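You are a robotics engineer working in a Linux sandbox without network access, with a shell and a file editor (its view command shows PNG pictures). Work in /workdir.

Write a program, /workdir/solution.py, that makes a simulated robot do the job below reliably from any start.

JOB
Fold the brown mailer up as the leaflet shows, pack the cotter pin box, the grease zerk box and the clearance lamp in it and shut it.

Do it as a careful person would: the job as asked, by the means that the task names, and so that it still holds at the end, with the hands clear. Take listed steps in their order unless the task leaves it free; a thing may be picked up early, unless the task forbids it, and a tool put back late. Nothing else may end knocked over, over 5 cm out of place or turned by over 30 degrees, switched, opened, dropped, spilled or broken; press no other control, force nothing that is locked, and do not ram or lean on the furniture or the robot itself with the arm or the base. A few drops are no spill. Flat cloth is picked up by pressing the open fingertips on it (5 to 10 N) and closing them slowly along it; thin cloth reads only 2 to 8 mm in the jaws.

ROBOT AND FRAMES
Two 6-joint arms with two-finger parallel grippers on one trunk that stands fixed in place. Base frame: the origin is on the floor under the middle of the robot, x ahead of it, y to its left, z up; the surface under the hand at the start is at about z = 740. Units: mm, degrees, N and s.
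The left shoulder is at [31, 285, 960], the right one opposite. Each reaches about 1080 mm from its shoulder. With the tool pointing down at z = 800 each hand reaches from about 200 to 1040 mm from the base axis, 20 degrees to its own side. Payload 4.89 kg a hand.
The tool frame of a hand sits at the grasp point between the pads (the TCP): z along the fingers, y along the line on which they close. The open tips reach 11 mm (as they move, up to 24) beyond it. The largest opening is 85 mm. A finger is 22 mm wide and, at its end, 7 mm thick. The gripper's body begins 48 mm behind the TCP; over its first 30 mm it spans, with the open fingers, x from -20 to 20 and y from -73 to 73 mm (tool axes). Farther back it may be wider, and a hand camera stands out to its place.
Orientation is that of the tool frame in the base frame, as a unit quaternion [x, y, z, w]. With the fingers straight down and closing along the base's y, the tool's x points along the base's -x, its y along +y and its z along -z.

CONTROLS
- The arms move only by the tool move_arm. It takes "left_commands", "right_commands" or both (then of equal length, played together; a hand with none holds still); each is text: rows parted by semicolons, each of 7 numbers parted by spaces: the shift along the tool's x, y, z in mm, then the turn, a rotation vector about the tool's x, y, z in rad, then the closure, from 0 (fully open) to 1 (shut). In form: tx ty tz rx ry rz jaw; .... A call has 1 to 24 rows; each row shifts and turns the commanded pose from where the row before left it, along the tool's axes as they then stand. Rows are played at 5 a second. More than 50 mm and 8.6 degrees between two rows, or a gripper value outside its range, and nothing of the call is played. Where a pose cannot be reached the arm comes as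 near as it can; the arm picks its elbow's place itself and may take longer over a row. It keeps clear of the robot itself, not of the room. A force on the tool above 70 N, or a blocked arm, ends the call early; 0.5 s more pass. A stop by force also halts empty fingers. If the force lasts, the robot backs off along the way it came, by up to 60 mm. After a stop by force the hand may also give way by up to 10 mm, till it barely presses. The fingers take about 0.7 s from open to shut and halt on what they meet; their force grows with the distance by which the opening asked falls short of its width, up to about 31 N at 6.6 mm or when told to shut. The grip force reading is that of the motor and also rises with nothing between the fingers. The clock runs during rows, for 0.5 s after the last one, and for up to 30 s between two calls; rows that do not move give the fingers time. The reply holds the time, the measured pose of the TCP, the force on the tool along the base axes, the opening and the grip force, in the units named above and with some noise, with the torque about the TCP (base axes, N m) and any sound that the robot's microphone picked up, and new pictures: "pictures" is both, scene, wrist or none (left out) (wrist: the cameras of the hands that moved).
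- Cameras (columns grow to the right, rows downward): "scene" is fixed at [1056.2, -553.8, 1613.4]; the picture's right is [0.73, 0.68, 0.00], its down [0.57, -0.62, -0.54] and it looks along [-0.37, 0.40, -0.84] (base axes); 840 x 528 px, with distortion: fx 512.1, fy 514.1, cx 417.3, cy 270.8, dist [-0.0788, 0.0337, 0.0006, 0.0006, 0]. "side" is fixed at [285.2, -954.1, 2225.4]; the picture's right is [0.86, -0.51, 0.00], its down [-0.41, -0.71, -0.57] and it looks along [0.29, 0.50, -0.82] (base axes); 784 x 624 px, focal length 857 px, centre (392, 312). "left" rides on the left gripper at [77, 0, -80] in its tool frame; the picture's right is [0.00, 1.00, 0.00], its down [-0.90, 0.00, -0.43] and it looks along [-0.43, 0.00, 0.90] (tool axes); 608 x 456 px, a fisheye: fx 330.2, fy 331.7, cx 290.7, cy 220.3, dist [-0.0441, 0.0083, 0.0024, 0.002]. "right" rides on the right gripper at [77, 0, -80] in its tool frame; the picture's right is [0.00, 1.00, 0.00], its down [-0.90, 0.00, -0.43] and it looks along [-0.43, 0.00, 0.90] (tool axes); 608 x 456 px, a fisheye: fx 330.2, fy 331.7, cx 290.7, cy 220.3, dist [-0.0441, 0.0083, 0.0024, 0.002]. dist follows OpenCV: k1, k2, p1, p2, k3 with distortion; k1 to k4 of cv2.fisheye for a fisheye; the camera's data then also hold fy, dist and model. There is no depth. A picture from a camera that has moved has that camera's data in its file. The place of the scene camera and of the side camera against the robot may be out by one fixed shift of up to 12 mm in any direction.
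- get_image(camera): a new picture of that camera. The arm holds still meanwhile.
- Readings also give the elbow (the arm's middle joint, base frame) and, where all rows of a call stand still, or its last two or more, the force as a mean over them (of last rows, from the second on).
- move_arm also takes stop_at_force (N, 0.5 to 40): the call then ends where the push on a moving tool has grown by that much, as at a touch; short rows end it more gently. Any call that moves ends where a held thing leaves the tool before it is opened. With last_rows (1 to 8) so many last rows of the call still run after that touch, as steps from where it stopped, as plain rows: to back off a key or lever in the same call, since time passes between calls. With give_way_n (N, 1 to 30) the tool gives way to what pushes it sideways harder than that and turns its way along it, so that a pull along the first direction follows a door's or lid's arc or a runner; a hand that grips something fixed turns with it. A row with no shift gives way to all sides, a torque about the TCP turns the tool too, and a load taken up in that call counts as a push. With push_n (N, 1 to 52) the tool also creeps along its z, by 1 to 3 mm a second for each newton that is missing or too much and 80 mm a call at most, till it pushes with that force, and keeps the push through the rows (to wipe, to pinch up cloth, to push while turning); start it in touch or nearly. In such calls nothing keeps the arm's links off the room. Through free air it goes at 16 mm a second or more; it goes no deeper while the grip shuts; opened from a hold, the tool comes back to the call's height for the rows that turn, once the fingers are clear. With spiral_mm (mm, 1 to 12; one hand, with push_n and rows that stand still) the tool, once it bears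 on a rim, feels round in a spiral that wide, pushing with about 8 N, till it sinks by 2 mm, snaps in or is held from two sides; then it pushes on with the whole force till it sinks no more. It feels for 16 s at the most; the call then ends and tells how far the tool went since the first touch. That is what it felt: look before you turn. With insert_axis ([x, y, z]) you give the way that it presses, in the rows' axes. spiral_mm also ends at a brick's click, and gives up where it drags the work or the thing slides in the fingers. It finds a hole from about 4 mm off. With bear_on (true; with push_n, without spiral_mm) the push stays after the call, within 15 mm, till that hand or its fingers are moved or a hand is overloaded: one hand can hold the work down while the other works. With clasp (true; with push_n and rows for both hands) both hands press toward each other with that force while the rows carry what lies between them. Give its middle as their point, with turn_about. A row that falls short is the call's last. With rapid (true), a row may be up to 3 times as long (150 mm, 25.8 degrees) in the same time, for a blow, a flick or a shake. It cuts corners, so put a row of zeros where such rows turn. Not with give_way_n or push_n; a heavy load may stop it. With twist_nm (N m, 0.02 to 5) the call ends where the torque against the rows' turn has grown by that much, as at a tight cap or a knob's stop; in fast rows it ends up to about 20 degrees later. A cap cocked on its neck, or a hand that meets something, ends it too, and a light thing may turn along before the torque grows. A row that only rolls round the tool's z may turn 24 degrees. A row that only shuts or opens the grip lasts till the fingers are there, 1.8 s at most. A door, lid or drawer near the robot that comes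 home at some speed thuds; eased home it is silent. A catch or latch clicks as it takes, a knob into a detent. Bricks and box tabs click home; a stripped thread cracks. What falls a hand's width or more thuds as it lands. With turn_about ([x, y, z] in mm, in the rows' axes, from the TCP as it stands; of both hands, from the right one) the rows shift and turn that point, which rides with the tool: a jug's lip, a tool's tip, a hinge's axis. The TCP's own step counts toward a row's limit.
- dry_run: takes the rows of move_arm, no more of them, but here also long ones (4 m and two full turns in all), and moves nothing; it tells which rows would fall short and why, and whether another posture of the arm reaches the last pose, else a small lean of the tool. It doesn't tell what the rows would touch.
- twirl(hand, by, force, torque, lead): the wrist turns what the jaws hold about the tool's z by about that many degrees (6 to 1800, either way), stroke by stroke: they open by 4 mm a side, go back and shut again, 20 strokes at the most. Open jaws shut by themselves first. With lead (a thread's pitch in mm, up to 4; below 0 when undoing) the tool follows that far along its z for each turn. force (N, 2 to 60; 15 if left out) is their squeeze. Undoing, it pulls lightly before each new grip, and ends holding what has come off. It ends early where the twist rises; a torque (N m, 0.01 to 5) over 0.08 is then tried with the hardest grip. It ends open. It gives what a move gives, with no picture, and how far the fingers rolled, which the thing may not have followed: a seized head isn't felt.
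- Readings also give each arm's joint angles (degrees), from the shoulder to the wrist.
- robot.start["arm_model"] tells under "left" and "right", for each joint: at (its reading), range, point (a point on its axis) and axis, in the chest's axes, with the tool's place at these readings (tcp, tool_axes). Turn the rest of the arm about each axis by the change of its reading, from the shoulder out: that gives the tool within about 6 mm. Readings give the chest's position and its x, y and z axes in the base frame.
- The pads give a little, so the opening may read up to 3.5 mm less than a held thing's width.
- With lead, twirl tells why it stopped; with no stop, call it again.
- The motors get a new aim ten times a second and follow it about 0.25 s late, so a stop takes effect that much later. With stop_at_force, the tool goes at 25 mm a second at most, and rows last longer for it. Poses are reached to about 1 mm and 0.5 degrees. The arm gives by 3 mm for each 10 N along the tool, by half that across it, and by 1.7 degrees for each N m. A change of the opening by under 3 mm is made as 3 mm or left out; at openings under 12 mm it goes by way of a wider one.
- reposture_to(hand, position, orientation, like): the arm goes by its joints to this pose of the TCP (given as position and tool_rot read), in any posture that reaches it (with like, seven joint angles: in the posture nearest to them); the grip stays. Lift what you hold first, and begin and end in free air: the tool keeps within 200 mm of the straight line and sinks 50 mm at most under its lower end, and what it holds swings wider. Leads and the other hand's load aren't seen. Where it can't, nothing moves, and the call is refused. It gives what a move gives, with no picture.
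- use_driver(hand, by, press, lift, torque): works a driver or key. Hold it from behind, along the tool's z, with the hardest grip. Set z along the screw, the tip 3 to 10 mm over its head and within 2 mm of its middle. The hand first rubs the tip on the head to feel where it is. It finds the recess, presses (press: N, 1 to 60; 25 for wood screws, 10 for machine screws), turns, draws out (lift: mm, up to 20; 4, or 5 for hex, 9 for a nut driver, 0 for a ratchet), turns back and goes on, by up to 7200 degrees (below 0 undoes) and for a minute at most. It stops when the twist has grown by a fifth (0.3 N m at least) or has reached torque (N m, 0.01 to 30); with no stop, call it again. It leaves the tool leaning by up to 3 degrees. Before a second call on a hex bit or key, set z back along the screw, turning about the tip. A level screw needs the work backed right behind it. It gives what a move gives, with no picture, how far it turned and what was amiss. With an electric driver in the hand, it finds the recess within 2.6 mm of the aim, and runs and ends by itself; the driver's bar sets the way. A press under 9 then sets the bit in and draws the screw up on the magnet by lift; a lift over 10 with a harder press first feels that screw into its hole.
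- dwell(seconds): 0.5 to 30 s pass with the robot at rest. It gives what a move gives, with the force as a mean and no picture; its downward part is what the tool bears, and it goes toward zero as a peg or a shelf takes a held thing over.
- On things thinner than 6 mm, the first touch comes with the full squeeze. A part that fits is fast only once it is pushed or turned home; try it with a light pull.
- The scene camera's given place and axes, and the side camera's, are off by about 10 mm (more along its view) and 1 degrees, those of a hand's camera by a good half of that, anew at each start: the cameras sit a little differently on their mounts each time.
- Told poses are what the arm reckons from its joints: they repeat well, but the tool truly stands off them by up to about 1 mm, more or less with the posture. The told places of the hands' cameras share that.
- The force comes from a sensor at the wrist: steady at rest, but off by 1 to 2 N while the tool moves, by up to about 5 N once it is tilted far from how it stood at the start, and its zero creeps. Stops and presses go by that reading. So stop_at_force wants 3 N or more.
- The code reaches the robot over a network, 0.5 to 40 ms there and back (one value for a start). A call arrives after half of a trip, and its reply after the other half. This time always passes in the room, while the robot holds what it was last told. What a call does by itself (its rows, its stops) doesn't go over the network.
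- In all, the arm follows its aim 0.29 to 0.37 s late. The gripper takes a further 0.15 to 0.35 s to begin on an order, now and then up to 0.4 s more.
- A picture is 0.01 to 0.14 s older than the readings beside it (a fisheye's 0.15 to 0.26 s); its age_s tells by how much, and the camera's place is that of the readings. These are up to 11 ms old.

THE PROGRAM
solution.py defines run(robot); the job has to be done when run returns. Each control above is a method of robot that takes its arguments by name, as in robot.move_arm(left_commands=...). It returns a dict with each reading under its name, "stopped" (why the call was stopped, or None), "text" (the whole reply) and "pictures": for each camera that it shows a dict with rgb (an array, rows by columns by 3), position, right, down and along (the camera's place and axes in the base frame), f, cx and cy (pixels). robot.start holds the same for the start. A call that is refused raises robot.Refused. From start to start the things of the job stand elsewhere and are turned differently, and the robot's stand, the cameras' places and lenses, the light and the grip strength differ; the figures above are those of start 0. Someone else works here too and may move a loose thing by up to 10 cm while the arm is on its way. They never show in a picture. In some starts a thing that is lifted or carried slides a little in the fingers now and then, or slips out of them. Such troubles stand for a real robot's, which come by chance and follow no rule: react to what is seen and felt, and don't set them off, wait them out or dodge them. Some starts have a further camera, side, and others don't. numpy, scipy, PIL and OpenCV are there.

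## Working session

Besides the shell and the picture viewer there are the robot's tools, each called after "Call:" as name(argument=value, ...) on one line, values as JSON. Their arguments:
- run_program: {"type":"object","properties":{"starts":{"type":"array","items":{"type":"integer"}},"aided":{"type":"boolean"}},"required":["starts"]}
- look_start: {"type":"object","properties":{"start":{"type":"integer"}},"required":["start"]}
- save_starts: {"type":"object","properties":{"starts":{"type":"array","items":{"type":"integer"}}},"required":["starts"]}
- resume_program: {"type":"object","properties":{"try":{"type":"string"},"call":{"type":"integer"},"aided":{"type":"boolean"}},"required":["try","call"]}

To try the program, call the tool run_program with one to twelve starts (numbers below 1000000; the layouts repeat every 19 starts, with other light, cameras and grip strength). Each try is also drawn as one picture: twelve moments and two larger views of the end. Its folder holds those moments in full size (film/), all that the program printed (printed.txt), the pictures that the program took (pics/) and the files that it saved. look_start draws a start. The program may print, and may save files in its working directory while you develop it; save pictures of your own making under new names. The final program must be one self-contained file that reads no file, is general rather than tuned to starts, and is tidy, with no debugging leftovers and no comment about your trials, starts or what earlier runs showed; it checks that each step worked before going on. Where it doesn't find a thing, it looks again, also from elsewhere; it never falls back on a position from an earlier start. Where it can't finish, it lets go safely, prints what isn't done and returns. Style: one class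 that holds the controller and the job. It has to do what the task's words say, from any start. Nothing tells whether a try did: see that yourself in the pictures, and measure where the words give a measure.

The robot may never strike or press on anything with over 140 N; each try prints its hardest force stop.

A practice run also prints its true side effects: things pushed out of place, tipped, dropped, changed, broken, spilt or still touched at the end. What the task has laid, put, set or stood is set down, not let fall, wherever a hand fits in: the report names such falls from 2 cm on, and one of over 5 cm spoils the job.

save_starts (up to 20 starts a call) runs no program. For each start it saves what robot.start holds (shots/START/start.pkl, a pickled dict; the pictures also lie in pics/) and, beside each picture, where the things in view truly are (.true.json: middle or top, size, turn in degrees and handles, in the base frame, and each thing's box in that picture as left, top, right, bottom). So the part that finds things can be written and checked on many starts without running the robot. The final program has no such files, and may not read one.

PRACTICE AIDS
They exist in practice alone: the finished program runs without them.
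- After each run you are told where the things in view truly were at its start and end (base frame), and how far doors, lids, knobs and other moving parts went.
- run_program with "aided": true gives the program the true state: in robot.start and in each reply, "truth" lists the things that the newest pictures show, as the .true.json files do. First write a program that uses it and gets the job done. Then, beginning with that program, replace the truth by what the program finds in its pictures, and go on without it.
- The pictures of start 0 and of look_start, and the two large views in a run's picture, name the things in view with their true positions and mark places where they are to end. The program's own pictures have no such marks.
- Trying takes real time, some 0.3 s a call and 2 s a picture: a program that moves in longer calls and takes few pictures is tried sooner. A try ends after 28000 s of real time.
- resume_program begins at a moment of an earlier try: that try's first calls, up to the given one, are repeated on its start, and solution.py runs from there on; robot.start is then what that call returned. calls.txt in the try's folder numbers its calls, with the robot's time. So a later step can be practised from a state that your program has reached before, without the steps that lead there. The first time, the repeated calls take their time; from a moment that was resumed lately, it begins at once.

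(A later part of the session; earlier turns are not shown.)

```bash
cd /workdir; cat src/c_job.py
```

```text
class MailerJob:
    """Drives the two arms and takes the mailer through the steps of its leaflet."""

    def __init__(self, robot):
        self.robot = robot
        self.reply = robot.start
        self.aim = {}                                   # each hand's commanded pose
        self.mount = {s: np.zeros(6) for s in HAND}     # error of each hand camera's mount
        self.colour = {}                                # the table as each camera sees it
        self.edge = self.leaflet = None                 # x of the table's edge, of the leaflet
        self.pose = None                                # the mailer's x, y and yaw
        self.folds = {}                                 # each panel's angle
        self.things = {}                                # each thing's x, y and yaw
        self.carrier = None                             # the hand that holds a thing
        for s in HAND:
            self.sync(s, self.read(s, 'grip_width'))

    # Motion

    def read(self, s, what):
        return self.reply[f'{HAND[s]}_{what}']

    def measured(self, s):
        return A(self.read(s, 'position')), Rotation.from_quat(self.read(s, 'tool_rot')).as_matrix()

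    def sync(self, s, opening=None):
        self.aim[s] = (*self.measured(s), self.aim[s][2] if opening is None else opening)

    def here(self, s):
        """A hand's commanded pose in the mailer frame."""
        M, origin = place(self.pose)
        return M.T @ (self.aim[s][0] - origin), M.T @ self.aim[s][1], self.aim[s][2]

    def reaches(self, s, pose):
        model = self.robot.start['arm_model'][HAND[s]]
        shoulder = A(self.robot.start['chest position']) + model['point'][0]
        arm = pose[0] - 242 * pose[1][:, 2] - shoulder
        heading = np.arctan2(arm[1], arm[0]) - s * np.arcsin(134 / max(np.hypot(*arm[:2]), 134))
        across = A([-np.sin(heading), np.cos(heading), 0])
        arm += 100 * unit(np.cross(across, pose[1][:, 2])) - s * 134 * across
        return np.linalg.norm(arm) < REACH

    def rows(self, s, path):
        text = []
        for (p, R, _), (q, Q, opening) in zip([self.aim[s]] + path, path):
            row = (*R.T @ (q - p), *Rotation.from_matrix(R.T @ Q).as_rotvec(),
                   np.clip(1 - opening / 85, 0, 1))
            text.append(' '.join(f'{number:.5f}' for number in row))
        return '; '.join(text)

    def play(self, paths, **options):
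        """Play each hand's list of poses. Returns whether the call ended early."""
        for s, path in paths.items():
            if not all(self.reaches(s, pose) for pose in path):
                raise RuntimeError(f'a place is out of reach of the {HAND[s]} hand')
        restarts = 0
        while any(paths.values()):
            paths = {s: line(self.aim[s], path[0], 48, 8.4) + path[1:] for s, path in paths.items()}
            count = max(map(len, paths.values()))
            paths = {s: path + path[-1:] * (count - len(path)) for s, path in paths.items()}
            self.reply = self.robot.move_arm(**options, **{
                f'{HAND[s]}_commands': self.rows(s, path[:24]) for s, path in paths.items()})
            stopped = self.reply['stopped']
            row = re.search(r'row (\d+)', stopped or '')
            done = int(row[1]) if row else min(count, 24)
            for s, path in paths.items():
                self.aim[s] = path[done - 1]
                position, R = self.measured(s)
                lost = (np.linalg.norm(position - self.aim[s][0]) > 30
                        or np.trace(R.T @ self.aim[s][1]) < 1 + 2 * cos(12))
                if stopped or lost or 'push_n' in options:
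                    self.sync(s)
                if lost and not stopped:
                    raise RuntimeError(f'the {HAND[s]} arm does not follow its orders')
            if stopped and 'left the tool' in stopped and not self.carrier and restarts < 8:
                restarts += 1       # card that springs off a finger reads as a lost load
                done = min(done, count - 1)
            elif stopped and ('left the tool' in stopped or 'force on the tool changed' in stopped):
                return True
            elif stopped:
                raise RuntimeError(f'the arm was {stopped}')
            paths = {s: path[done:] for s, path in paths.items()}
        return False

    def move(self, ways, step=40, **options):
        """Move hands through their lists of base frame poses, on straight lines."""
        return self.play({
            s: [pose for leg in zip([self.aim[s], *way], way) for pose in line(*leg, step)]
            for s, way in ways.items()}, **options)

    def go(self, s, *way, **options):
        """Move a hand through poses of the mailer frame."""
        return self.move({s: [placed(self.pose, pose) for pose in way]}, **options)

    def sweep(self, s, pose_at, start, end, step=6, rest=2):
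        """Move a hand along a curve of poses of the mailer frame."""
        count = int(np.ceil(abs(end - start) / step))
        values = [*np.linspace(start, end, count + 1)[1:]] + [end] * rest
        self.play({s: [placed(self.pose, pose_at(value)) for value in values]})

    def grip(self, s, opening):
        self.play({s: [opened(self.aim[s], opening)] * 3})
        return self.read(s, 'grip_width')

    def wait(self, seconds):
        self.reply = self.robot.dwell(seconds=seconds)

    def hold_down(self, s, u, v, R, force):
        """Press the blank on the table and keep pressing."""
        self.go(s, tip((u, v, 55), R), tip((u, v, 20), R))
        if not self.go(s, tip((u, v, -5), R), step=2, stop_at_force=6):
            raise RuntimeError('the finger finds nothing to hold down')
        self.play({s: [self.aim[s]] * 6}, push_n=force, bear_on=True,
                  insert_axis=list(-self.aim[s][1].T @ UP))

    def let_up(self, s):
        self.go(s, shift(self.here(s), 0, 0, 45), step=15)
        self.wait(0.5)
        self.sync(s)

    def park(self, *sides, frame=None):
        """Bring hands, each beside the mailer, to where their cameras see all of it."""
        frame = self.pose if frame is None else frame
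        self.move({s: [placed(frame, tip((s * 215, -45, 255), leaning(25 * s, 0)))]
                   for s in sides})

    # Seeing

    def look(self, *sides):
        self.wait(0.5)
        shots = []
        for s in sides:
            self.sync(s)
            shot = make_shot(self.robot.get_image(camera=HAND[s])['pictures'][HAND[s]])
            shot.update(side=s, fix=self.mount[s])
            if s not in self.colour:
                self.colour[s] = table_colour(shot)
            tint(shot, *self.colour[s])
            shots.append(shot)
        return shots

    def overview(self, x=690, y=240):
        """Pictures of the whole table, from high up."""
        self.move({s: [shift(self.aim[s], 0, 0, max(TABLE + 300 - self.aim[s][0][2], 0)),
                       (A([x, -s * y, TABLE + 450]), wrist(5, 0, 0), 0)] for s in HAND})
        return self.look(*HAND)

    def fit_mailer(self, shots, free=(), mounts=(), rough=False):
        """Fit the mailer's pose and the angles of the free panels; tell whether it matches."""
        def model(x):
            return mailer_solids(x, {**self.folds, **dict(zip(free, x[3:]))})
        start = A([*self.pose, *(self.folds.get(name, 0) for name in free)])
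        x, _, share = fit_outline(shots, model, start, [30, 30, 10] + [8] * len(free), 'warm',
                                  (22, 14, 8, 4, 3, 2)[0 if rough else 1:], mounts)
        if share > 0.55:
            self.pose = x[:3]
            self.folds.update(zip(free, x[3:]))
        return share > 0.55

    def locate(self, shots, free=(), mounts=()):
        """Find the mailer near where it was, or else farther off."""
        if self.pose is not None and self.fit_mailer(shots, free, mounts, rough=not self.folds):
            return True
        before = self.pose
        if self.folds:
            centre, yaws = before, before[2] + np.arange(-42, 43, 6)
        else:
            card = largest_blob(table_map(shots, 'card') > 0.5)
            if not card.any():
                return False
            centre, yaws = table_grid(MAP_X, MAP_Y)[card].mean(0), np.arange(-270, 90, 6)
        self.pose = search_mailer(shots, self.folds, around(centre, 120, 12), yaws)
        if self.fit_mailer(shots, free, mounts, rough=True):
            return True
        self.pose = before
        return False

    def inspect(self, *sides, free=(), frame=None):
        """Look at the mailer with these hands, from a second place if need be."""
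        self.park(*sides, frame=frame)
        if self.locate(self.look(*sides), free):
            return
        self.move({s: [shift(self.aim[s], -40, -s * 40, 90)] for s in sides})
        if not self.locate(self.look(*sides), free):
            raise RuntimeError('the mailer does not look as it should')

    def survey(self):
        """Find the blank, the table's edge and the things. Returns the map of free places."""
        for x, y in ((690, 240), (620, 330), (740, 170)):
            shots = self.overview(x, y)
            if not self.locate(shots, mounts=tuple(HAND)):
                continue
            self.edge = find_table_edge(shots, 0)
            self.things = {name: find_thing(shots, name, (750, 0), 720) for name in THINGS}
            if self.edge and all(pose is not None for pose in self.things.values()):
                break
        else:
            raise RuntimeError('the blank, the table edge or a thing to pack is not in sight')
        solids = [thing_solid(*thing) for thing in self.things.items()]
        free = grow(footprint(solids + mailer_solids(self.pose, {})), 24)
        free = ~grow(~grow(free | (table_map(shots, 'bare') > 0.45), 8), 8)
        x, y = np.meshgrid(MAP_X, MAP_Y, indexing='ij')
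        taken = grow(~grow(free, 12), 12) & (x > self.edge + 330) & (np.abs(y) < 330)
        self.leaflet = x[taken].min(initial=MAP_X[-1])
        return free

    def calibrate(self):
        """Find how the hand cameras truly sit, from views of the flat blank."""
        self.park(*HAND)
        shots = self.look(*HAND)
        target = A([*moved(self.pose, (0, 60)), TABLE])
        for s in HAND:
            self.go(-s, tip((-s * 340, -45, 270), leaning(-25 * s, 0)))
            for angles, distance in (((-8, 4 * s, 75 * s), 400), ((0, 18 * s, 0), 320),
                                     ((-10, -5 * s, -75 * s), 380)):
                self.move({s: [aimed(target, wrist(*angles), distance)]})
                shots += self.look(s)
            self.park(s)
        if not self.locate(shots, mounts=tuple(HAND)):
            raise RuntimeError('the blank does not look as it should')
        self.edge = find_table_edge(shots, self.pose[1]) or self.edge

    # Picking and placing

    def grasp_pose(self, name, pose, lift=0):
        """The hand's pose on a thing: across its width, leaning clear of the upright lid."""
        return placed((*pose[:2], pose[2] - 90),
                      tip((0, 0, 5 + lift), leaning(0, -12), THINGS[name][1]))

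    def spot(self, s, name, radius, lift=0):
        """Look for a thing near its last place. Returns how far off it is, or None."""
        old = self.things[name]
        new = find_thing(self.look(s), name, old, radius, lift)
        if new is None:
            return None
        yaw = old[2] + wrap(new[2] - old[2], 180)
        self.things[name] = A([*new[:2], yaw if abs(yaw) < 115 else new[2]])
        return np.linalg.norm(new[:2] - old[:2]) + 0.5 * abs(self.things[name][2] - old[2])

    def pick(self, s, name, lift=0):
        """Take a thing that lies lift above the table; follow it if it is moved meanwhile."""
        width = THINGS[name][1]

        def above(height):
            return opened(self.grasp_pose(name, self.things[name], lift + height), width + 26)
        for _ in range(8):
            self.move({s: [above(85)]})
            off = self.spot(s, name, 170, lift)
            if off is None:
                self.move({s: [shift(above(270), -60, 0, 0)]})
                if self.spot(s, name, 330, lift) is None:
                    break
            if off is None or off > 20:
                continue
            self.move({s: [above(45)]})
            if not self.move({s: [above(0)]}, step=5, stop_at_force=6):
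                off = self.spot(s, name, 90, lift)
                if off is not None and off < 12:
                    self.move({s: [above(0)]})
                    held = self.grip(s, width - 4.5)
                    if abs(held - width + 2) < 3.5 and self.read(s, 'finger_force') > 4:
                        self.carrier = s
                        return
                    self.grip(s, width + 26)
            self.move({s: [shift(self.aim[s], 0, 0, 60)]})
        raise RuntimeError(f'the {name} cannot be picked up')

    def carry(self, name, *way):
        """Move the held thing through base frame poses. Returns whether it is still held."""
        s = self.carrier
        slipped = self.move({s: [opened(pose, self.aim[s][2]) for pose in way]}, step=30)
        if slipped or self.read(s, 'finger_force') < 2.5:
            self.carrier = None
        return self.carrier is not None

    def set_down(self, name, pose, lift=0):
        """Lower the held thing till it rests, and open. Returns how high it rests."""
        s = self.carrier
        end = opened(self.grasp_pose(name, pose, lift - 3), self.aim[s][2])
        self.move({s: [end]}, step=2, stop_at_force=3)
        height = self.aim[s][0][2] - end[0][2] - 3
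        self.grip(s, THINGS[name][1] + 6)
        self.carrier = None
        self.things[name] = A(pose, float)
        self.move({s: [shift(self.aim[s], 0, 0, 30)]})
        return height

    # Laying the blank square at the table's edge

    def next_stop(self, pose, goal):
        """Where one stroke is to take the blank: it turns only where it has room to."""
        middle, end = moved(pose, MIDDLE), moved(goal, MIDDLE)
        angle = wrap(goal[2] - pose[2])
        if abs(angle) > 25:
            end[0] = np.clip(self.leaflet - 295, end[0] - 40, end[0])
            angle = 0 if middle[0] - end[0] > 25 else np.clip(angle, -36, 36)
        way = end - middle
        way *= min(1, 170 / (np.linalg.norm(way) + 1e-9))
        yaw = pose[2] + angle
        return A([*moved((*middle + way, yaw), -MIDDLE), yaw])

    def between(self, start, end, part):
        """The blank's pose part of the way through a stroke."""
        middle = (1 - part) * moved(start, MIDDLE) + part * moved(end, MIDDLE)
        yaw = start[2] + part * (end[2] - start[2])
        return A([*moved((*middle, yaw), -MIDDLE), yaw])

    def room_needed(self, goal):
        """Map of where the blank sweeps on its way to goal, and where the hands will work."""
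        poses = [self.pose]
        for _ in range(8):
            end = self.next_stop(poses[-1], goal)
            poses += [self.between(poses[-1], end, part) for part in (0.25, 0.5, 0.75, 1)]
        lanes = [block(goal, (-305, 305), (-45, -5)), block(goal, (0, 160), (160, 290)),
                 block(goal, (-255, 255), (-20, 160), corner=50)]
        return grow(footprint([solid for pose in poses for solid in mailer_solids(pose, {})]
                              + lanes), 14)

    def in_the_way(self, room):
        return [name for name, pose in self.things.items()
                if (room & (footprint([thing_solid(name, pose)]) > 0)).any()]

    def make_room(self):
        """Choose where to fold the mailer, and put things that lie in the way aside."""
        free = self.survey()
        goals = [A([self.edge + SETBACK, y, -90]) for y in range(-70, 51, 20)]
        goal = min(goals, key=lambda goal: abs(goal[1] - self.pose[1])
                   + 300 * len(self.in_the_way(self.room_needed(goal))))
        for _ in range(4):
            goal[0] = self.edge + SETBACK
            room = self.room_needed(goal)
            names = self.in_the_way(room)
            if not names:
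                return goal
            for name in names:
                self.put_aside(name, free & ~room, RIGHT if self.things[name][1] < goal[1] else LEFT)
            free = self.survey()
        raise RuntimeError('there is no room to fold the mailer')

    def put_aside(self, name, free, s):
        others = [thing_solid(*thing) for thing in self.things.items() if thing[0] != name]
        places = table_grid(MAP_X, MAP_Y)[~grow(~free | grow(footprint(others), 25), 58)][:, :2]
        places = places[(places[:, 0] < 850) & (-s * places[:, 1] > 150)]
        if len(places) == 0:
            raise RuntimeError(f'there is no place to put the {name} aside')
        pose = (*places[np.argmin(np.linalg.norm(places - self.things[name][:2], axis=1))], 0)
        self.move({-s: [(A([600, s * 330, TABLE + 400]), HOME, 0)]})
        self.pick(s, name)
        if self.carry(name, shift(self.aim[s], 0, 0, 19), self.grasp_pose(name, pose, 19)):
            self.set_down(name, pose)
        self.move({s: [shift(self.aim[s], 0, 0, 100)]})

    def drag(self, end):
        """Slide the blank to a pose with a finger of each hand pressed on it."""
        middles = moved(end, MIDDLE) - moved(self.pose, MIDDLE)
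        angle = end[2] - self.pose[2]
        count = int(max(np.linalg.norm(middles) / 18, abs(angle) / 3.5, 4))
        poses = [self.between(self.pose, end, part) for part in np.linspace(0, 1.1, count + 1)]
        tracks = [A([moved(pose, spot) for pose in poses]) for spot in DRAG_SPOTS]
        tracks = [track for track in tracks if track[:, 0].min() > self.edge + 25]
        pairs = [(right, left) for right in tracks for left in tracks
                 if (left[:, 1] - right[:, 1]).min() > 170 and max(*left[:, 0], *right[:, 0]) < 920
                 and right[:, 1].max() < 120 and left[:, 1].min() > -120]
        if not pairs:
            raise RuntimeError('the fingers find no two places to slide the blank by')
        pair = max(pairs, key=lambda pair: np.linalg.norm(pair[0][0] - pair[1][0]) - np.linalg.norm(
            (pair[0][0] + pair[1][0]) / 2 - moved(self.pose, MIDDLE)))
        twists = [turn(UP, pose[2] - self.pose[2] - angle / 2) @ HOME for pose in poses]
        paths = {s: [tip(A([*point, TABLE + CARD - 3]), R) for point, R in zip(track, twists)]
                 for s, track in zip((RIGHT, LEFT), pair)}
        self.move({s: [shift(path[0], 0, 0, 60), shift(path[0], 0, 0, 10)]
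                   for s, path in paths.items()})
        self.play({s: line(self.aim[s], path[0], 3.5) + path + path[-1:]
                   for s, path in paths.items()})
        self.move({s: [shift(self.aim[s], 0, 0, 50)] for s in HAND})

    def slide_to(self, goal):
        for _ in range(16):
            off = np.abs([*(self.pose - goal)[:2], wrap(self.pose[2] - goal[2])])
            if (off < (6, 25, 2.5)).all():
                self.pose[2] = wrap(self.pose[2])
                return
            end = self.next_stop(self.pose, goal)
            way = moved(end, MIDDLE) - moved(self.pose, MIDDLE)
            end[:2] += 2.5 * way / max(np.linalg.norm(way), 5)      # the fingers flex
            self.drag(end)
            self.inspect(*HAND, frame=goal)
        raise RuntimeError('the blank does not slide into place')

    def lay_out(self):
        """Bring the blank square to the robot, its front wall jutting over the table's edge."""
        goal = self.make_room()
        self.slide_to(goal)
        self.calibrate()
        goal[0] = self.edge + SETBACK
        self.slide_to(goal)
```

```bash
cd /workdir; cat src/d_fold.py; cat dev/tail.py
```

```text
    # Front and back wall

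    @staticmethod
    def behind_back(angle, low=0):
        """The right finger behind the back wall: far up on the lid, or (low = 1) on the wall."""
        high_body = A([0.85, *(ramp(angle, (15, 90, 140), k) for k in ((.1, .3, .1), (.45, .4, .6)))])
        low_body = A([ramp(angle, (80, 140), k) for k in ((.62, .55), (.68, .3), (.4, .78))])
        body = unit((1 - low) * high_body + low * low_body)
        point, normal = outer_face('back', {'back': angle}, 58 - 8 * low, 252.5 - 136 * low)
        return touch(point, normal, pointing(body), 28 * max(0, -body @ normal))

    @staticmethod
    def behind_front(angle):
        """The right finger under the front wall, or against it once it stands."""
        R = leaning(15, ramp(angle, (90, 150), (-28, -5)))
        point, _ = outer_face('front', {'front': angle}, 35, -ramp(angle, (70, 100), (128.5, 118.5)))
        return tip(point + R @ (11, 0, ramp(angle, (0, 40, 70, 100), (18, 13, 10, 0))), R)

    def raise_back(self):
        """Tip the blank over the table's edge, get a finger under its lid and lift that."""
        R = self.behind_back(10)[1]
        self.move({s: [placed(self.pose, pose) for pose in way] for s, way in (
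            (LEFT, [tip((-40, -120, 60), leaning()), tip((-40, -120, 10), leaning())]),
            (RIGHT, [tip((130, 262, 110), R), tip((120, 262, 24), R)]))})
        self.go(LEFT, tip((-40, -120, -5), leaning()), step=3)
        self.go(RIGHT, tip((58, 254, 18), R), step=15)
        self.go(LEFT, tip((-40, -120, 50), leaning()), step=8)
        self.hold_down(LEFT, -65, -10, leaning(-50, -10), 35)
        self.sweep(RIGHT, self.behind_back, 12, 100, 5)
        self.sweep(RIGHT, self.behind_back, 100, 36, 8, 0)
        self.go(RIGHT, shift(self.here(RIGHT), 130, 10, 20), tip((215, 100, 200), R))
        self.folds['back'] = 39

    def raise_front(self):
        start = self.behind_front(-8)
        self.go(RIGHT, tip((100, -150, 80), start[1]), shift(start, 0, -30, 60),
                shift(start, 0, -30, 0), start)
        self.sweep(RIGHT, self.behind_front, -8, 100)
        self.sweep(RIGHT, self.behind_front, 100, 42, 8, 0)
        self.go(RIGHT, shift(self.here(RIGHT), 0, -15, 80))
        self.folds['front'] = 49

    def overfold_back(self):
        start = self.behind_back(self.folds['back'] - 6)
        self.go(RIGHT, shift(start, 150, -20, 50), shift(start, 130, 10, 20), start)
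        self.sweep(RIGHT, self.behind_back, self.folds['back'] - 6, 128, rest=0)
        self.sweep(RIGHT, lambda low: self.behind_back(128, low), 0, 1, 0.12)
        self.sweep(RIGHT, lambda angle: self.behind_back(angle, 1), 128, 152)
        self.wait(10)
        self.sweep(RIGHT, lambda angle: self.behind_back(angle, 1), 152, 75)
        self.go(RIGHT, shift(self.here(RIGHT), 150, 20, 40), tip((230, 0, 200), leaning(25, 0)))
        self.folds.update({'back': 85, ('back ear', RIGHT): -9, ('back ear', LEFT): -9})

    def overfold_front(self):
        first = self.folds['front'] - 4
        start = self.behind_front(first)
        self.go(RIGHT, shift(start, 30, -20, 70), shift(start, 0, -10, 0), start)
        self.sweep(RIGHT, self.behind_front, first, 150)
        self.wait(10)
        self.sweep(RIGHT, self.behind_front, 150, 65)
        self.go(RIGHT, shift(self.here(RIGHT), 60, -10, 80))
        self.folds.update({'front': 87, ('front ear', RIGHT): -9, ('front ear', LEFT): -9})

    def stand_walls(self):
        """Card springs back by almost half, so each wall is bent far past upright."""
        self.raise_back()
        self.raise_front()
        self.inspect(RIGHT, free=('front', 'back', 'lid'))
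        self.let_up(LEFT)
        self.hold_down(LEFT, -190, 0, leaning(-30, 0), 40)
        self.overfold_back()
        self.overfold_front()
        self.let_up(LEFT)
        self.inspect(*HAND, free=('front', 'back', 'lid'))

    # Ears and side walls

    def grip_front(self, s, u=38, lean=25):
        """Hold the mailer by its front wall."""
        R = leaning(lean * s, 0, (s, 0, 0))
        seat = tip((u * s, -57, 37), R)
        self.go(s, *(opened(pose, 38) for pose in (
            tip((200 * s, -80, 170), R), shift(backed(seat, 80), 0, -6, 0), seat)))
        self.grip(s, 0)
        self.go(s, shift(seat, 0, 0.5, -1))
        self.expect(1.5 < self.read(s, 'grip_width') < 6, 'the front wall is not in the fingers')
        self.folds['front'] = 90

    def release_front(self, s):
        self.grip(s, 30)
        out = backed(self.here(s), 80)
        self.go(s, out, opened(tip((215 * s, -80, 170), out[1]), 30))

    def fold_ears(self, s):
        rigid = self.folds.get(('outer', -s), 0) > 45      # else the back wall gives way

        def back(angle):
            body = (s * ramp(angle, (60, 110, 160), (.77, .55, .25)),
                    ramp(angle, (0, 40, 75, 110, 160), (.25, .12, -.17, -.33, -.38)),
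                    ramp(angle, (60, 110, 160), (.58, .78, .9)))
            wall = 89 if rigid else ramp(angle, (0, 60, 100, 160), (85, 89, 85, 72))
            face = outer_face(('back ear', s), {'back': wall, ('back ear', s): angle},
                              s * 135.3, ramp(angle, (75, 130), (73.5, 86.5)))
            return touch(*face, tool(-A(body), (0, -1, ramp(angle, (0, 90), (0.5, 0)))))

        def front(angle):
            face = outer_face(('front ear', s), {'front': 90, ('front ear', s): angle},
                              s * 133.8, -100.5)
            return touch(*face, leaning(s * ramp(angle, (90, 160), (25, 20)),
                                        ramp(angle, (0, 90, 160), (-15, -10, 3))))
        start = back(-24)
        self.go(s, tip((220 * s, -40, 130), start[1]), shift(start, 60 * s, 10, 45), start)
        peak = 157 if rigid else 160
        self.sweep(s, back, -24, peak, 10)
        self.wait(4)
        self.sweep(s, back, peak, 70, 10)
        start = front(-30)
        self.go(s, shift(self.here(s), 50 * s, 0, 75), shift(start, 20 * s, -5, 60), start)
        self.sweep(s, front, -30, 157, 10)
        self.wait(4)
        self.sweep(s, front, 157, 70, 10)
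        self.go(s, shift(self.here(s), 50 * s, 0, 55))
        self.folds.update({('front ear', s): 90, ('back ear', s): 90})
        if not rigid:
            self.right_back(s)

    def right_back(self, s):
        """Push the back wall upright again."""
        def behind(angle):
            return touch(*outer_face('back', {'back': angle}, 70 * s, 166.5),
                         pointing((0.8 * s, 0.45, 0.4)))
        self.go(s, shift(behind(55), 130 * s, 0, 40), behind(55))
        self.sweep(s, behind, 55, 100)
        self.sweep(s, behind, 100, 70)
        self.go(s, shift(self.here(s), 140 * s, 0, 30))
        self.folds['back'] = 85

    def raise_side(self, s):
        """The holding hand tilts the mailer; the other gets under the side panel and lifts it."""
        R = leaning(45 * s, 0)
        seat = self.here(-s)

        def tilted(angle):
            Q, pivot = turn((0, -s, 0), angle), A([-99 * s, 0, 0])
            return pivot + Q @ (seat[0] - pivot), Q @ seat[1], 0

        def under(angle):
            if angle > 45:
                return touch(*outer_face(('outer', s), {('outer', s): angle}, 223.2 * s, -25), R)
            rim, _ = outer_face(('outer', s), {('outer', s): angle}, 248.2 * s, -25)
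            depth = ramp(angle, (14, 45), (18, 25))
            return tip(rim + (s * 0.707 * (12 - depth), 0, -0.707 * (12 + depth) - 1.5), R)
        start = under(14)
        self.go(s, shift(start, 45 * s, 0, 60), shift(start, 45 * s, 0, 0))
        self.sweep(-s, tilted, 0, 8, 2)
        self.go(s, start, step=15)
        self.sweep(-s, tilted, 8, 0, 2)
        self.sweep(s, under, 14, 97)

    def roll_side(self, s):
        """Roll the side panel over the ears and pinch it home. Returns whether it is."""
        def over(angle, opening=58):
            R = leaning(s * ramp(angle, (100, 150), (15, 0)), -5)
            rim = min(0.75 * angle, 90)
            normal = A([s * cos(angle), 0, sin(angle)])
            point = (A([s * (98.2 - 6.8 * sin(rim)), -5, 74.6 + 6.8 * cos(rim)]) + 1.5 * normal
                     + ramp(angle, (0, 90, 180), (50, 48, 45)) * A([-s * sin(angle), 0, cos(angle)]))
            outline = A([(x, s * y, z) for x in (-10, 10) for y, z in ((-3.5, 0), (3.5, 0), (8.5, -6))])
            point = point - normal * (outline @ R.T @ normal).min()
            return tip(point - R[:, 1] * s * (opening / 2 + 3.5), R, opening)
        self.go(s, over(15, 0))
        self.play({s: [placed(self.pose, over(35))] * 6})
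        self.sweep(s, over, 35, 125)
        R = leaning(0, -5)
        for opening, w in ((46, 32), (37, 24), (29, 17), (20, 13), (10, 14)):
            self.play({s: [placed(self.pose, tip((s * (100 - opening / 2), -5, w), R, opening))] * 4})
        width = self.grip(s, 0)
        self.grip(s, 26)
        self.go(s, opened(tip((95 * s, -5, 92), R), 26))
        self.folds.update({('outer', s): 90, ('rim', s): 92, ('inner', s): 88})
        return 7 < width < 12

    def press_rim(self, s):
        R = leaning(0, -5)
        self.play({s: [placed(self.pose, tip((91 * s, -5, 84), R))] * 5})
        self.go(s, tip((91 * s, -5, 65), R), step=1.5, stop_at_force=20)
        self.go(s, shift(self.here(s), 0, -10, 45), tip((215 * s, -60, 170), R))

    def lock_side(self, s):
        self.grip_front(-s)
        self.inspect(s, free=('back', 'lid'))
        self.fold_ears(s)
        self.inspect(s, free=('back', 'lid', ('front ear', s), ('back ear', s)))
        self.raise_side(s)
        self.expect(self.roll_side(s), f'the {HAND[s]} side wall does not lock')
        self.press_rim(s)
        self.release_front(-s)
        self.inspect(*HAND, free=('back', 'lid'))

    # Packing

    def local(self, name):
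        """A thing's u, v and turn in the mailer frame."""
        M, origin = place(self.pose)
        pose = self.things[name]
        return A([*(pose[:2] - origin[:2]) @ M[:2, :2], wrap(pose[2] - self.pose[2] - 90, 180)])

    def berth(self, u, v=4):
        return A([*moved(self.pose, (u, v)), self.pose[2] + 90])

    def inside(self, name):
        return (np.abs(self.local(name)[:2]) < (90, 55)).all()

    def bring(self, s, name, u):
        """Carry a thing round the lid and set it down in the mailer; False if it slips."""
        R = leaning(0, -12)
        if self.inside(name):
            self.go(s, tip((0, -8, 130), R))
            self.pick(s, name, CARD)
            way = []
        else:
            side, back, _ = self.local(name)
            side = s * max(abs(side), 290)
            self.go(s, tip((s * 300, -30, 150), R), tip((side, min(back, 220), 130), R))
            self.pick(s, name)
            back = min(self.local(name)[1], 220)
            way = [self.grasp_pose(name, self.berth(*at), lift) for at, lift in (
                ((side, back), 19), ((side, -5), 19), ((s * 170, -5), 19), ((s * 165, -5), 86))]
        way += [self.grasp_pose(name, self.berth(u, -5), 86)]
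        if not self.carry(name, shift(self.aim[s], 0, 0, 19), *way):
            return False
        self.things[name] = self.berth(u, -5)
        self.spot(s, name, 70, 86)
        slide = np.clip(self.local(name)[1] + 5, -12, 12)
        end = self.berth(u, 4 - slide)
        if not self.carry(name, self.grasp_pose(name, end, 70), self.grasp_pose(name, end, 20)):
            return False
        self.set_down(name, end, CARD)
        self.things[name] = self.berth(u, 4)
        return True

    def push(self, name, u):
        """Push a thing to where the open hand does not fit. Returns the hand that pushed."""
        now, v, angle = self.local(name)
        s = RIGHT if u > 0 else LEFT
        half = THINGS[name][1] / 2 + 11
        start = now - s * (half + 8 + 15 * abs(sin(angle)))
        R, v = leaning(0, -12), np.clip(v, -8, 8)
        stop = touch(A([s * 99.7, 0, 25]), A([s, 0, 0]), leaning(50 * s, 0), 0.5)
        if self.here(s)[0][0] * s < 150:
            self.leave(s)
        self.go(s, shift(stop, 70 * s, 0, 90), shift(stop, 15 * s, 0, 0), stop)
        if self.here(-s)[0][0] * -s > 150:
            self.go(-s, tip((-s * 200, -50, 150), R), tip((start, -8, 110), R))
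        self.go(-s, tip((start, v, 45), R, self.aim[-s][2]))
        self.grip(-s, 0)
        if not self.go(-s, tip((start, v, 9), R), step=5, stop_at_force=5):
            self.go(-s, tip((u - s * half, v, 9), R), tip((u - s * (half + 5), v, 12), R), step=6)
            self.things[name] = self.berth(u, v)
        self.go(s, shift(stop, 15 * s, 0, 0), shift(stop, 130 * s, -20, 130))
        return -s

    def leave(self, s):
        """Take a hand out of the mailer, to its own side."""
        R, opening = leaning(0, -12), self.aim[s][2]
        u, _, w = self.here(s)[0]
        self.go(s, tip((u, -10, max(w, 115)), R, opening), tip((s * 215, -70, 150), R, opening))

    def check_on(self, s, name):
        """Find where a thing lies now: in the mailer, or else on the table."""
        u, v, w = self.here(s)[0]
        if abs(u) > 150:
            self.go(s, shift(self.here(s), 0, 0, max(130 - w, 0)),
                    tip((s * max(abs(u), 300), min(v, 220), 150), leaning(0, -12)),
                    tip((s * 300, -50, 150), leaning(0, -12)))
        else:
            self.go(s, shift(self.here(s), 0, -10, max(140 - w, 0)))
        self.go(s, tip((-s * 25, -22, 135), leaning(0, -14, (s, 0, 0))))
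        expected, self.things[name] = self.things[name], self.berth(0, 0)
        found = self.spot(s, name, 125, CARD) is not None and self.inside(name)
        self.go(s, tip((s * 215, -70, 180), leaning(0, -14, (s, -1, 0))))
        self.inspect(*HAND, free=('lid',))
        if not found:
            self.things[name] = expected
            if self.spot(s, name, 400) is None:
                self.things[name] = find_thing(self.overview(), name, (750, 0), 720)
                self.park(*HAND)
                self.expect(self.things[name] is not None, f'the {name} is not to be found')

    def pack(self, name):
        """The two boxes go to the sides, the lamp between them."""
        first, last = BERTHS[name]
        if first == last:
            edges = [self.local(other)[0] - np.sign(BERTHS[other][1]) * THINGS[other][1] / 2
                     for other in THINGS if other != name]
            first = last = np.mean(edges)
        for attempt in range(7):
            u, v, angle = self.local(name)
            lies_well = self.inside(name) and abs(angle) < 14 and -9 < v < 19
            short = (last - u) * np.sign(last) * (first != last)
            if lies_well and (short < 3 or attempt > 3):
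                return
            s = RIGHT if u > 0 else LEFT
            if not self.inside(name) or (not lies_well and abs(u) < 28 and abs(angle) < 40):
                self.go(-s, tip((-s * 300, -45, 255), leaning(-25 * s, 0)))
                if self.bring(s, name, first) and first != last:
                    s = self.push(name, last)
            elif short >= 3:
                s = self.push(name, last)
            else:
                break
            self.check_on(s, name)
        self.expect(self.inside(name), f'the {name} does not get into the mailer')

    # Wings, tuck flap and lid

    def fold_wing(self, s, peak=163):
        def behind(angle):
            folds = {'back': 90, ('wing', s): angle,
                     'lid': ramp(angle, (0, 20, 60, 90, 120, 150, 170), (0, 9, 6, 0, -6, -10, -11))}
            around, up = (ramp(angle, (0, 90, 170), k) for k in ((30, -5, -38), (25, 20, 15)))
            return touch(*outer_face(('wing', s), folds, s * 133.8, 191.5),
                         pointing((s * cos(around) * cos(up), sin(around) * cos(up), sin(up))))
        start = behind(-25)
        self.go(s, tip((260 * s, -60, 170), start[1]), shift(start, 90 * s, 10, 20), start)
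        self.sweep(s, behind, -25, peak, 10)
        self.wait(3)
        self.sweep(s, behind, peak, 70, 10)
        self.go(s, shift(self.here(s), 130 * s, 0, 30))
        self.folds['wing', s] = 95

    def fold_flap(self, peak=105):
        def pinch(angle, opening=0):
            Q, t = panel_frame('flap', {'back': 90, 'lid': ramp(angle, (0, 70), (0, -15)),
                                        'flap': angle})
            R = tool(Q @ (-cos(55), -sin(55), 0), Q[:, 0])
            return opened(tip(t + Q @ (42, 261, 1.5), R), opening)
        start = pinch(0, 38)
        self.go(RIGHT, opened(tip((240, -20, 260), start[1]), 38), backed(start, 90), start)
        self.expect(1.5 < self.grip(RIGHT, 0) < 6, 'the tuck flap is not in the fingers')
        self.sweep(RIGHT, pinch, 0, peak, 7)
        self.wait(3)
        self.sweep(RIGHT, pinch, peak, 55, 7)
        self.grip(RIGHT, 38)
        self.go(RIGHT, backed(pinch(55, 38), 100))
        self.folds['flap'] = 52

    def crease_lid(self):
        self.grip_front(RIGHT, 14, 8)
        self.fold_wing(LEFT)
        self.release_front(RIGHT)
        self.inspect(*HAND, free=('lid', ('wing', LEFT)))
        self.grip_front(LEFT, 14, 8)
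        self.fold_flap()
        self.fold_wing(RIGHT)
        self.release_front(LEFT)
        self.inspect(*HAND, free=('lid', 'flap', ('wing', LEFT), ('wing', RIGHT)))

    def shut_lid(self):
        """One open hand spans lid and flap, curls the flap in and steers it behind the wall."""
        span, u = 62, -12

        def fork(on_lid, way):
            R = tool(np.cross((1, 0, 0), way), (1, 0, 0))
            return tip(on_lid + way * span / 2, R, span)

        def curling(step):
            lid, flap, down = (ramp(step, range(len(CURL)), column) for column in CURL.T)
            folds = {'back': 90, 'lid': lid, 'flap': flap}
            back = np.sqrt(span ** 2 - (down * sin(flap)) ** 2) - down * cos(flap)
            on_flap = outer_face('flap', folds, u, 239 + down)[0]
            way = unit(on_flap - outer_face('lid', folds, u, 239 - back)[0])
            if way[2] > sin(27):
                way = A([0, -cos(27), sin(27)])
            return fork(on_flap - way * span, way)

        def pressing(lid):
            slope = ramp(lid, (76, 80), (last_slope, 15))
            back = ramp(lid, (76, 80, 86), (62, 54, 50))
            return fork(outer_face('lid', {'back': 90, 'lid': lid}, u, 239 - back)[0],
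                        A([0, -cos(slope), sin(slope)]))
        R = pointing((-0.68, 0.47, 0.56))
        stop = touch(A([-35, 58.5, 45]), A([0, 1, 0]), R)
        self.go(LEFT, tip((-240, 60, 150), R), tip((-170, 130, 90), R), shift(stop, 0, 25, 0), stop)
        start = curling(0)
        self.go(RIGHT, tip((200, 20, 280), start[1], span), shift(start, 0, 0, 45), start)
        self.sweep(RIGHT, curling, 0, len(CURL) - 1, 0.25, 0)
        last_slope = np.degrees(np.arcsin(self.here(RIGHT)[1][2, 1]))
        self.sweep(RIGHT, pressing, 76, 92, 1)
        self.go(RIGHT, shift(self.here(RIGHT), 0, 0, 90))
        self.go(LEFT, shift(stop, 0, 25, 0), tip((-170, 130, 90), R), tip((-240, 60, 150), R))
        self.folds.update({'lid': 90, 'flap': 90})
        self.inspect(*HAND, free=('lid',))

    # The job

    @staticmethod
    def expect(holds, otherwise):
        if not holds:
            raise RuntimeError(otherwise)

    def steps(self):
        return [('laying the blank out', self.lay_out),
                ('front and back wall', self.stand_walls),
                ('right side wall', lambda: self.lock_side(RIGHT)),
                ('left side wall', lambda: self.lock_side(LEFT)),
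                *((f'packing the {name}', lambda name=name: self.pack(name)) for name in THINGS),
                ('wings and tuck flap', self.crease_lid),
                ('shutting the lid', self.shut_lid)]


import pickle, base64, traceback, time
np.set_printoptions(precision=1, suppress=True, linewidth=200)
SH = {'front wall':'front','back wall':'back','lid':'lid','tuck flap':'flap'}
for _s,_h in HAND.items():
    SH.update({f'{_h} front ear':('front ear',_s),f'{_h} back ear':('back ear',_s),f'{_h} outer wall':('outer',_s),f'{_h} wall top':('rim',_s),f'{_h} inner wall':('inner',_s),f'{_h} lid wing':('wing',_s)})
def short(k): return k[0].upper()+k[1] if isinstance(k,str) else 'lr'[k[1]>0]+''.join(w[0] for w in k[0].split())
class Spy:
    def __init__(s, robot): s.r=robot; s.start=robot.start; s.Refused=robot.Refused; s.n=0; s.T={}; s.new={}; s.log=open('log.txt','w'); s.note(robot.start)
    def note(s,r):
        for t in r.get('truth') or []: s.T[t['name']]=s.new[t['name']]=t
    def __getattr__(s,k):
        def f(**kw):
            r=getattr(s.r,k)(**kw); s.n+=1; s.note(r)
            if k!='get_image':
                ex=[l[:200] for l in r['text'].split('chest axes')[-1].split('\n')[1:] if l.strip()]
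                fr=[x.name for x in traceback.extract_stack()[:-1] if x.name not in('play','move','go','sweep','<lambda>','run','<module>')][-2:]
                s.log.write('%d t%.0f %s %s\n'%(s.n,r['clock'],'/'.join(fr),' | '.join('%s %s F%s w%s f%s'%(h[0],A(r[h+'_position']),A(r[h+'_ft_force']),r[h+'_grip_width'],r[h+'_finger_force']) for h in ('left','right') if h+'_commands' in kw))+''.join('      >> %s\n'%e for e in ex)); s.log.flush()
            return r
        return f
class Dev(MailerJob):
    def say(s,*a):
        t=' '.join(str(x) for x in a); s.robot.log.write('# '+t+'\n')
        if VERBOSE: print(t)
    def look(s,*sides):
        s.robot.new={}; shots=super().look(*sides); s.shots=shots
        for i,x in enumerate(shots): x['n']=s.robot.n-len(shots)+1+i
        return shots
    def locate(s,shots,free=(),mounts=()):
        before=(None if s.pose is None else s.pose.copy(),dict(s.folds)); ok=super().locate(shots,free,mounts)
        m=s.robot.new.get('brown mailer'); tf={v:s.robot.new['brown mailer '+k]['now'] for k,v in SH.items() if 'brown mailer '+k in s.robot.new}
        tp=A([*m['centre'][:2],m['yaw']]) if m else None
        with open('fits.pkl','ab') as f: pickle.dump(dict(pics=[(x['n'],x['side']) for x in shots],before=before,free=free,true=(tp,tf),mount=s.mount,colour=s.colour,step=s.step),f)
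        share=fit_outline(shots,lambda x:mailer_solids(x,s.folds),s.pose,[1,1,1],reaches=(2,))[2] if s.pose is not None else 0
        s.say('%d loc'%s.robot.n,'ok' if ok else 'FAIL',s.pose,'%.2f'%share,'' if m is None or s.pose is None else 'err %s'%A([*(s.pose-tp)[:2],wrap(s.pose[2]-tp[2])]),' '.join('%s%.0f/%s'%(short(k),s.folds.get(k,0),'%.0f'%tf[k] if k in tf else '?') for k in PANELS if k in free or k in tf and abs(tf[k]-s.folds.get(k,0))>4))
        return ok
    def spot(s,h,name,radius,lift=0):
        off=super().spot(h,name,radius,lift); t=s.robot.new.get(name); p=s.things[name]
        s.say('%d spot'%s.robot.n,name[:6],None if off is None else '%.0f'%off,s.local(name),'' if t is None else 'err %s z%.0f'%(A([*(p[:2]-t['centre'][:2]),wrap(p[2]-t['yaw'],180)]),t['centre'][2]-748))
        return off
    def expect(s,ok,msg):
        if not ok: s.say('EXPECT',msg); super().expect(ok,msg)
    def make_room(s):
        g=super().make_room(); s.say('goal',g,'edge',s.edge,'leaflet',s.leaflet); return g
KEEP=('mount','colour','edge','leaflet','pose','folds','things','carrier','aim')
def run(robot):
    job=Dev(Spy(robot)); first=0
    if STATE:
        st=pickle.loads(base64.b64decode(STATE)); first=st.pop('i'); job.robot.n=st.pop('n'); job.__dict__.update(st)
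    steps=job.steps()
    try:
        for i,(name,step) in list(enumerate(steps))[first:LAST]:
            job.step=name; pickle.dump(dict({k:getattr(job,k) for k in KEEP},i=i,n=job.robot.n),open('state%d.pkl'%i,'wb'))
            job.say('==',i,name,'call',job.robot.n); step()
        if i+1<len(steps): pickle.dump(dict({k:getattr(job,k) for k in KEEP},i=i+1,n=job.robot.n),open('state%d.pkl'%(i+1),'wb'))
        print('DONE',job.robot.n)
    except RuntimeError as e:
        print('FAILED',name,job.robot.n,e,[x.name for x in traceback.extract_tb(e.__traceback__)][1:])
        robot.get_image(camera='scene')
```

```bash
cd /workdir; ls runs | tail -12; for d in runs/036_start3 runs/036_start14; do echo $d; grep -n -E "roll_side|press_rim|raise_side|^# " $d/log.txt | sed -n '1,200p' | awk '/== 2/{f=1} /== 3/{f=0} f' | cut -c1-200; done; cat dev/off.py
```

```text
029_start12
030_start12
031_start12
032_start12
033_start3
033_start4
033_start8
034_start12
035_start12
036_start14
036_start3
036_start7
runs/036_start3
128:# == 2 right side wall call 138
134:# 144 loc ok [625.2 -60.1 -89. ] 0.84 err [1.2 0.9 0. ] Ba83/83 Li0/1
150:# 160 loc ok [624.7 -59.9 -89. ] 0.86 err [ 0.7  1.1 -0. ] Ba83/83 Li1/1 rfe90/90 rbe90/90
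151:161 t315 lock_side/raise_side r [ 605.2 -361.4  770.4] F[2.4 0.8 0.9] w0.0 f35.2
152:162 t317 lock_side/raise_side l [566.9  -4.8 805.4] F[-0.1  0.8  2.3] w3.0 f39.0
153:163 t319 lock_side/raise_side r [ 604.2 -317.3  770.6] F[2.8 0.6 0.8] w0.0 f35.3
154:164 t321 lock_side/raise_side l [566.6 -13.5 798.7] F[-0.4  0.5  1. ] w3.0 f38.7
155:165 t325 lock_side/raise_side r [ 602.1 -165.7  883.8] F[2.3 0.  0.8] w0.0 f35.8
156:166 t327 lock_side/roll_side r [ 619.1 -159.7  893.9] F[-0.3 -0.9  1. ] w0.0 f35.5
157:167 t329 lock_side/roll_side r [ 620.2 -167.4  874.8] F[ 1.5 -1.7  1.1] w57.7 f0.1
158:168 t333 lock_side/roll_side r [ 619.5 -145.1  807.7] F[0.5 0.  2.6] w58.1 f0.2
159:169 t334 lock_side/roll_side r [ 619.7 -136.9  795.2] F[-0.1 -2.4  2.6] w46.2 f1.6
160:170 t336 lock_side/roll_side r [ 619.3 -141.7  788.3] F[-0.2 -1.3  3.4] w36.6 f1.3
161:171 t337 lock_side/roll_side r [ 619.6 -146.2  781.9] F[ 0.3 -1.4  2. ] w29.6 f0.9
163:172 t338 lock_side/roll_side r [ 618.8 -145.4  781.5] F[ 0.3 -2.5  2.4] w29.6 f1.8
164:173 t340 lock_side/roll_side r [ 618.9 -150.3  778.6] F[-0.6 -1.6  4.4] w21.1 f5.0
165:174 t341 lock_side/roll_side r [ 619.1 -155.2  778.6] F[-0.6 -1.9  3.6] w10.4 f5.9
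166:175 t343 roll_side/grip r [ 619.1 -155.7  778.6] F[-1.  -3.9  4.9] w9.2 f35.1
167:176 t345 roll_side/grip r [ 618.9 -155.7  778.7] F[ 0.  -1.1  0.4] w25.9 f0.2
168:177 t346 lock_side/roll_side r [ 618.7 -155.   856.2] F[-0.2 -0.9 -0.1] w25.9 f0.0
169:178 t348 lock_side/press_rim r [ 619.3 -150.8  847.8] F[-0.2 -0.6 -0.1] w0.0 f34.1
170:179 t351 lock_side/press_rim r [ 619.5 -150.   841.5] F[-2.1 -1.1  5.8] w0.0 f34.3
172:180 t353 lock_side/press_rim r [ 565.8 -276.7  931.4] F[-0.1 -0.6 -0.1] w0.0 f34.0
177:# 186 loc ok [625.6 -59.4 -88.8] 0.74 err [1.6 1.6 0.2] Ba84/? Li0/? ro90/51 rr92/47 ri88/63
runs/036_start14
110:# == 2 right side wall call 117
116:# 123 loc ok [574.2 -64.4 -85.8] 0.83 err [1.2 0.6 0.2] Ba83/82 Li0/1
132:# 139 loc ok [574.  -64.5 -85.9] 0.85 err [1.  0.5 0.1] Ba84/83 Li1/1 rfe90/90 rbe90/90
133:140 t272 lock_side/raise_side r [ 572.  -367.1  771.2] F[-0.2 -0.4 -0.8] w0.0 f36.2
134:141 t274 lock_side/raise_side l [513.5 -13.2 804.3] F[0.1 0.  0.6] w2.9 f39.8
135:142 t275 lock_side/raise_side r [ 568.8 -322.2  771.7] F[-0.5 -0.5 -1.2] w0.0 f36.4
136:143 t277 lock_side/raise_side l [513.2 -21.6 796.9] F[-0.5  1.9  0.1] w2.9 f39.8
137:144 t281 lock_side/raise_side r [ 557.4 -170.9  883.3] F[-0.4 -1.2 -0.3] w0.0 f35.9
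138:145 t282 lock_side/roll_side r [ 574.9 -164.3  894. ] F[-0.3 -0.5 -0.7] w0.0 f36.0
139:146 t284 lock_side/roll_side r [ 575.6 -171.2  874.4] F[ 0.3 -1.4  0.1] w58.3 f0.1
140:147 t288 lock_side/roll_side r [ 574.7 -149.5  807.4] F[-0.1 -0.1  1.4] w58.3 f0.8
141:148 t290 lock_side/roll_side r [ 573.6 -141.   794.5] F[-0.2  0.4 -0.1] w46.8 f1.0
142:149 t291 lock_side/roll_side r [ 573.6 -146.   787.4] F[-0.3 -0.4  2.1] w37.2 f0.9
143:150 t293 lock_side/roll_side r [ 574.  -150.   781.7] F[ 1.2 -0.4  1.9] w28.8 f1.2
144:151 t294 lock_side/roll_side r [ 574.3 -153.9  778.9] F[0.4 0.7 2.3] w22.1 f7.0
145:152 t296 lock_side/roll_side r [ 574.6 -159.8  779.8] F[0.  0.3 2.6] w10.8 f4.6
146:153 t298 roll_side/grip r [ 574.8 -160.1  779.7] F[-1.4 -1.3  3.2] w9.1 f32.1
147:154 t299 roll_side/grip r [ 575.2 -159.   778.6] F[ 0.2 -0.1  0.2] w25.9 f0.2
148:155 t300 lock_side/roll_side r [ 574.7 -158.9  856.7] F[ 0.4 -0.2 -1.1] w25.9 f0.0
149:156 t302 lock_side/press_rim r [ 574.4 -155.3  848.4] F[ 0.4  0.  -0.1] w0.0 f34.1
150:157 t305 lock_side/press_rim r [ 575.  -153.9  840. ] F[0.2 0.  3.1] w0.0 f34.2
153:158 t307 lock_side/press_rim r [ 526.6 -284.5  933.2] F[ 0.5  0.1 -0.8] w0.0 f33.8
158:# 164 loc ok [574.1 -64.6 -85.7] 0.90 err [1.1 0.4 0.3] Ba89/? Li0/?
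import sys,glob,json,time
exec(open('/workdir/src/a_geo.py').read()+open('/workdir/src/b_vis.py').read())
np.set_printoptions(precision=2,suppress=True,linewidth=200)
def load(f):
    p=json.load(open(f[:-4]+'.json')); p['rgb']=cv2.imread(f)[...,::-1]; s=make_shot(p); s['side']=1 if 'right' in f.split('/')[-1] else -1; s['rgb']=p['rgb']; s['file']=f; return s
def loadrun(d,lo=1,hi=10**6):
    fs=[f for f in sorted(glob.glob(d+'/pics/*.png'),key=lambda f:int(f.split('/')[-1].split('_')[0])) if ('left' in f or 'right' in f) and lo<=int(f.split('/')[-1].split('_')[0])<=hi]
    S=[load(f) for f in fs]; fix={1:np.zeros(6),-1:np.zeros(6)}; col={}
    for s in S:
        if s['side'] not in col: col[s['side']]=table_colour(s)
        tint(s,*col[s['side']]); s['fix']=fix[s['side']]
    return S,fix,col
def overlay(s,solids,z=2):
    im=cv2.resize(np.ascontiguousarray(s['rgb'][...,::-1]),None,fx=z,fy=z,interpolation=cv2.INTER_CUBIC)
    m=silhouette(s,solids,z); im[(m>0)&(cv2.erode(m,np.ones((3,3)))==0)]=(0,0,255); return im
DEBUG=0
import pickle
def picmap(d,n0=0):
    ns=[int(l.split()[0]) for l in open(d+'/calls.txt') if 'get_image' in l]
    fs=sorted([f for f in glob.glob(d+'/pics/*.png') if not f.split('/')[-1].startswith('000')],key=lambda f:int(f.split('/')[-1].split('_')[0]))
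    return dict(zip(ns[-len(fs):],fs))
def fits(d):
    out=[]; f=open(d+'/fits.pkl','rb')
    try:
        while True: out.append(pickle.load(f))
    except EOFError: return out
def getshot(d,n,F=None):
    F=F or fits(d); r=([x for x in F if x['pics'][-1][0]<=n] or F)[-1]
    s=load(picmap(d)[n]); tint(s,*r['colour'][s['side']]); s['fix']=r['mount'][s['side']].copy(); return s
def rdir(k): return glob.glob(f'/workdir/runs/{k}*')[0]
```

```bash
cd /workdir; grep -h -B1 "heard" runs/03[4-6]*/log.txt | cut -c1-200 | head -80; cat dev/show.py
```

```text
143 t294 lock_side/press_rim r [ 572.1 -149.6  840. ] F[-0.3  0.1  2.4] w0.0 f29.5
      >> heard: click, click
--
181 t377 lock_side/roll_side l [572.2  36.4 777.6] F[-0.2 -1.5 -1. ] w12.7 f1.8
      >> heard: click, click
--
157 t305 lock_side/press_rim r [ 575.  -153.9  840. ] F[0.2 0.  3.1] w0.0 f34.2
      >> heard: click, click
--
200 t393 lock_side/press_rim l [561.3  24.2 840.3] F[-0.3  0.8  3.5] w0.0 f34.5
      >> heard: click, click
--
151 t303 lock_side/press_rim r [572.6 -34.2 840. ] F[-1.1  1.7  3.8] w0.0 f21.2
      >> heard: click, click
--
189 t383 lock_side/roll_side l [562.2 149.9 778. ] F[ 1.  -1.3  1.9] w9.5 f1.6
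      >> heard: click, click
from off import *; from mont import mont
d=rdir(sys.argv[1]); m=picmap(d); mont([m[int(n.split('@')[0])]+('@'+n.split('@')[1] if '@' in n else '') for n in sys.argv[4:]],cols=int(sys.argv[2]),h=int(sys.argv[3]))
```

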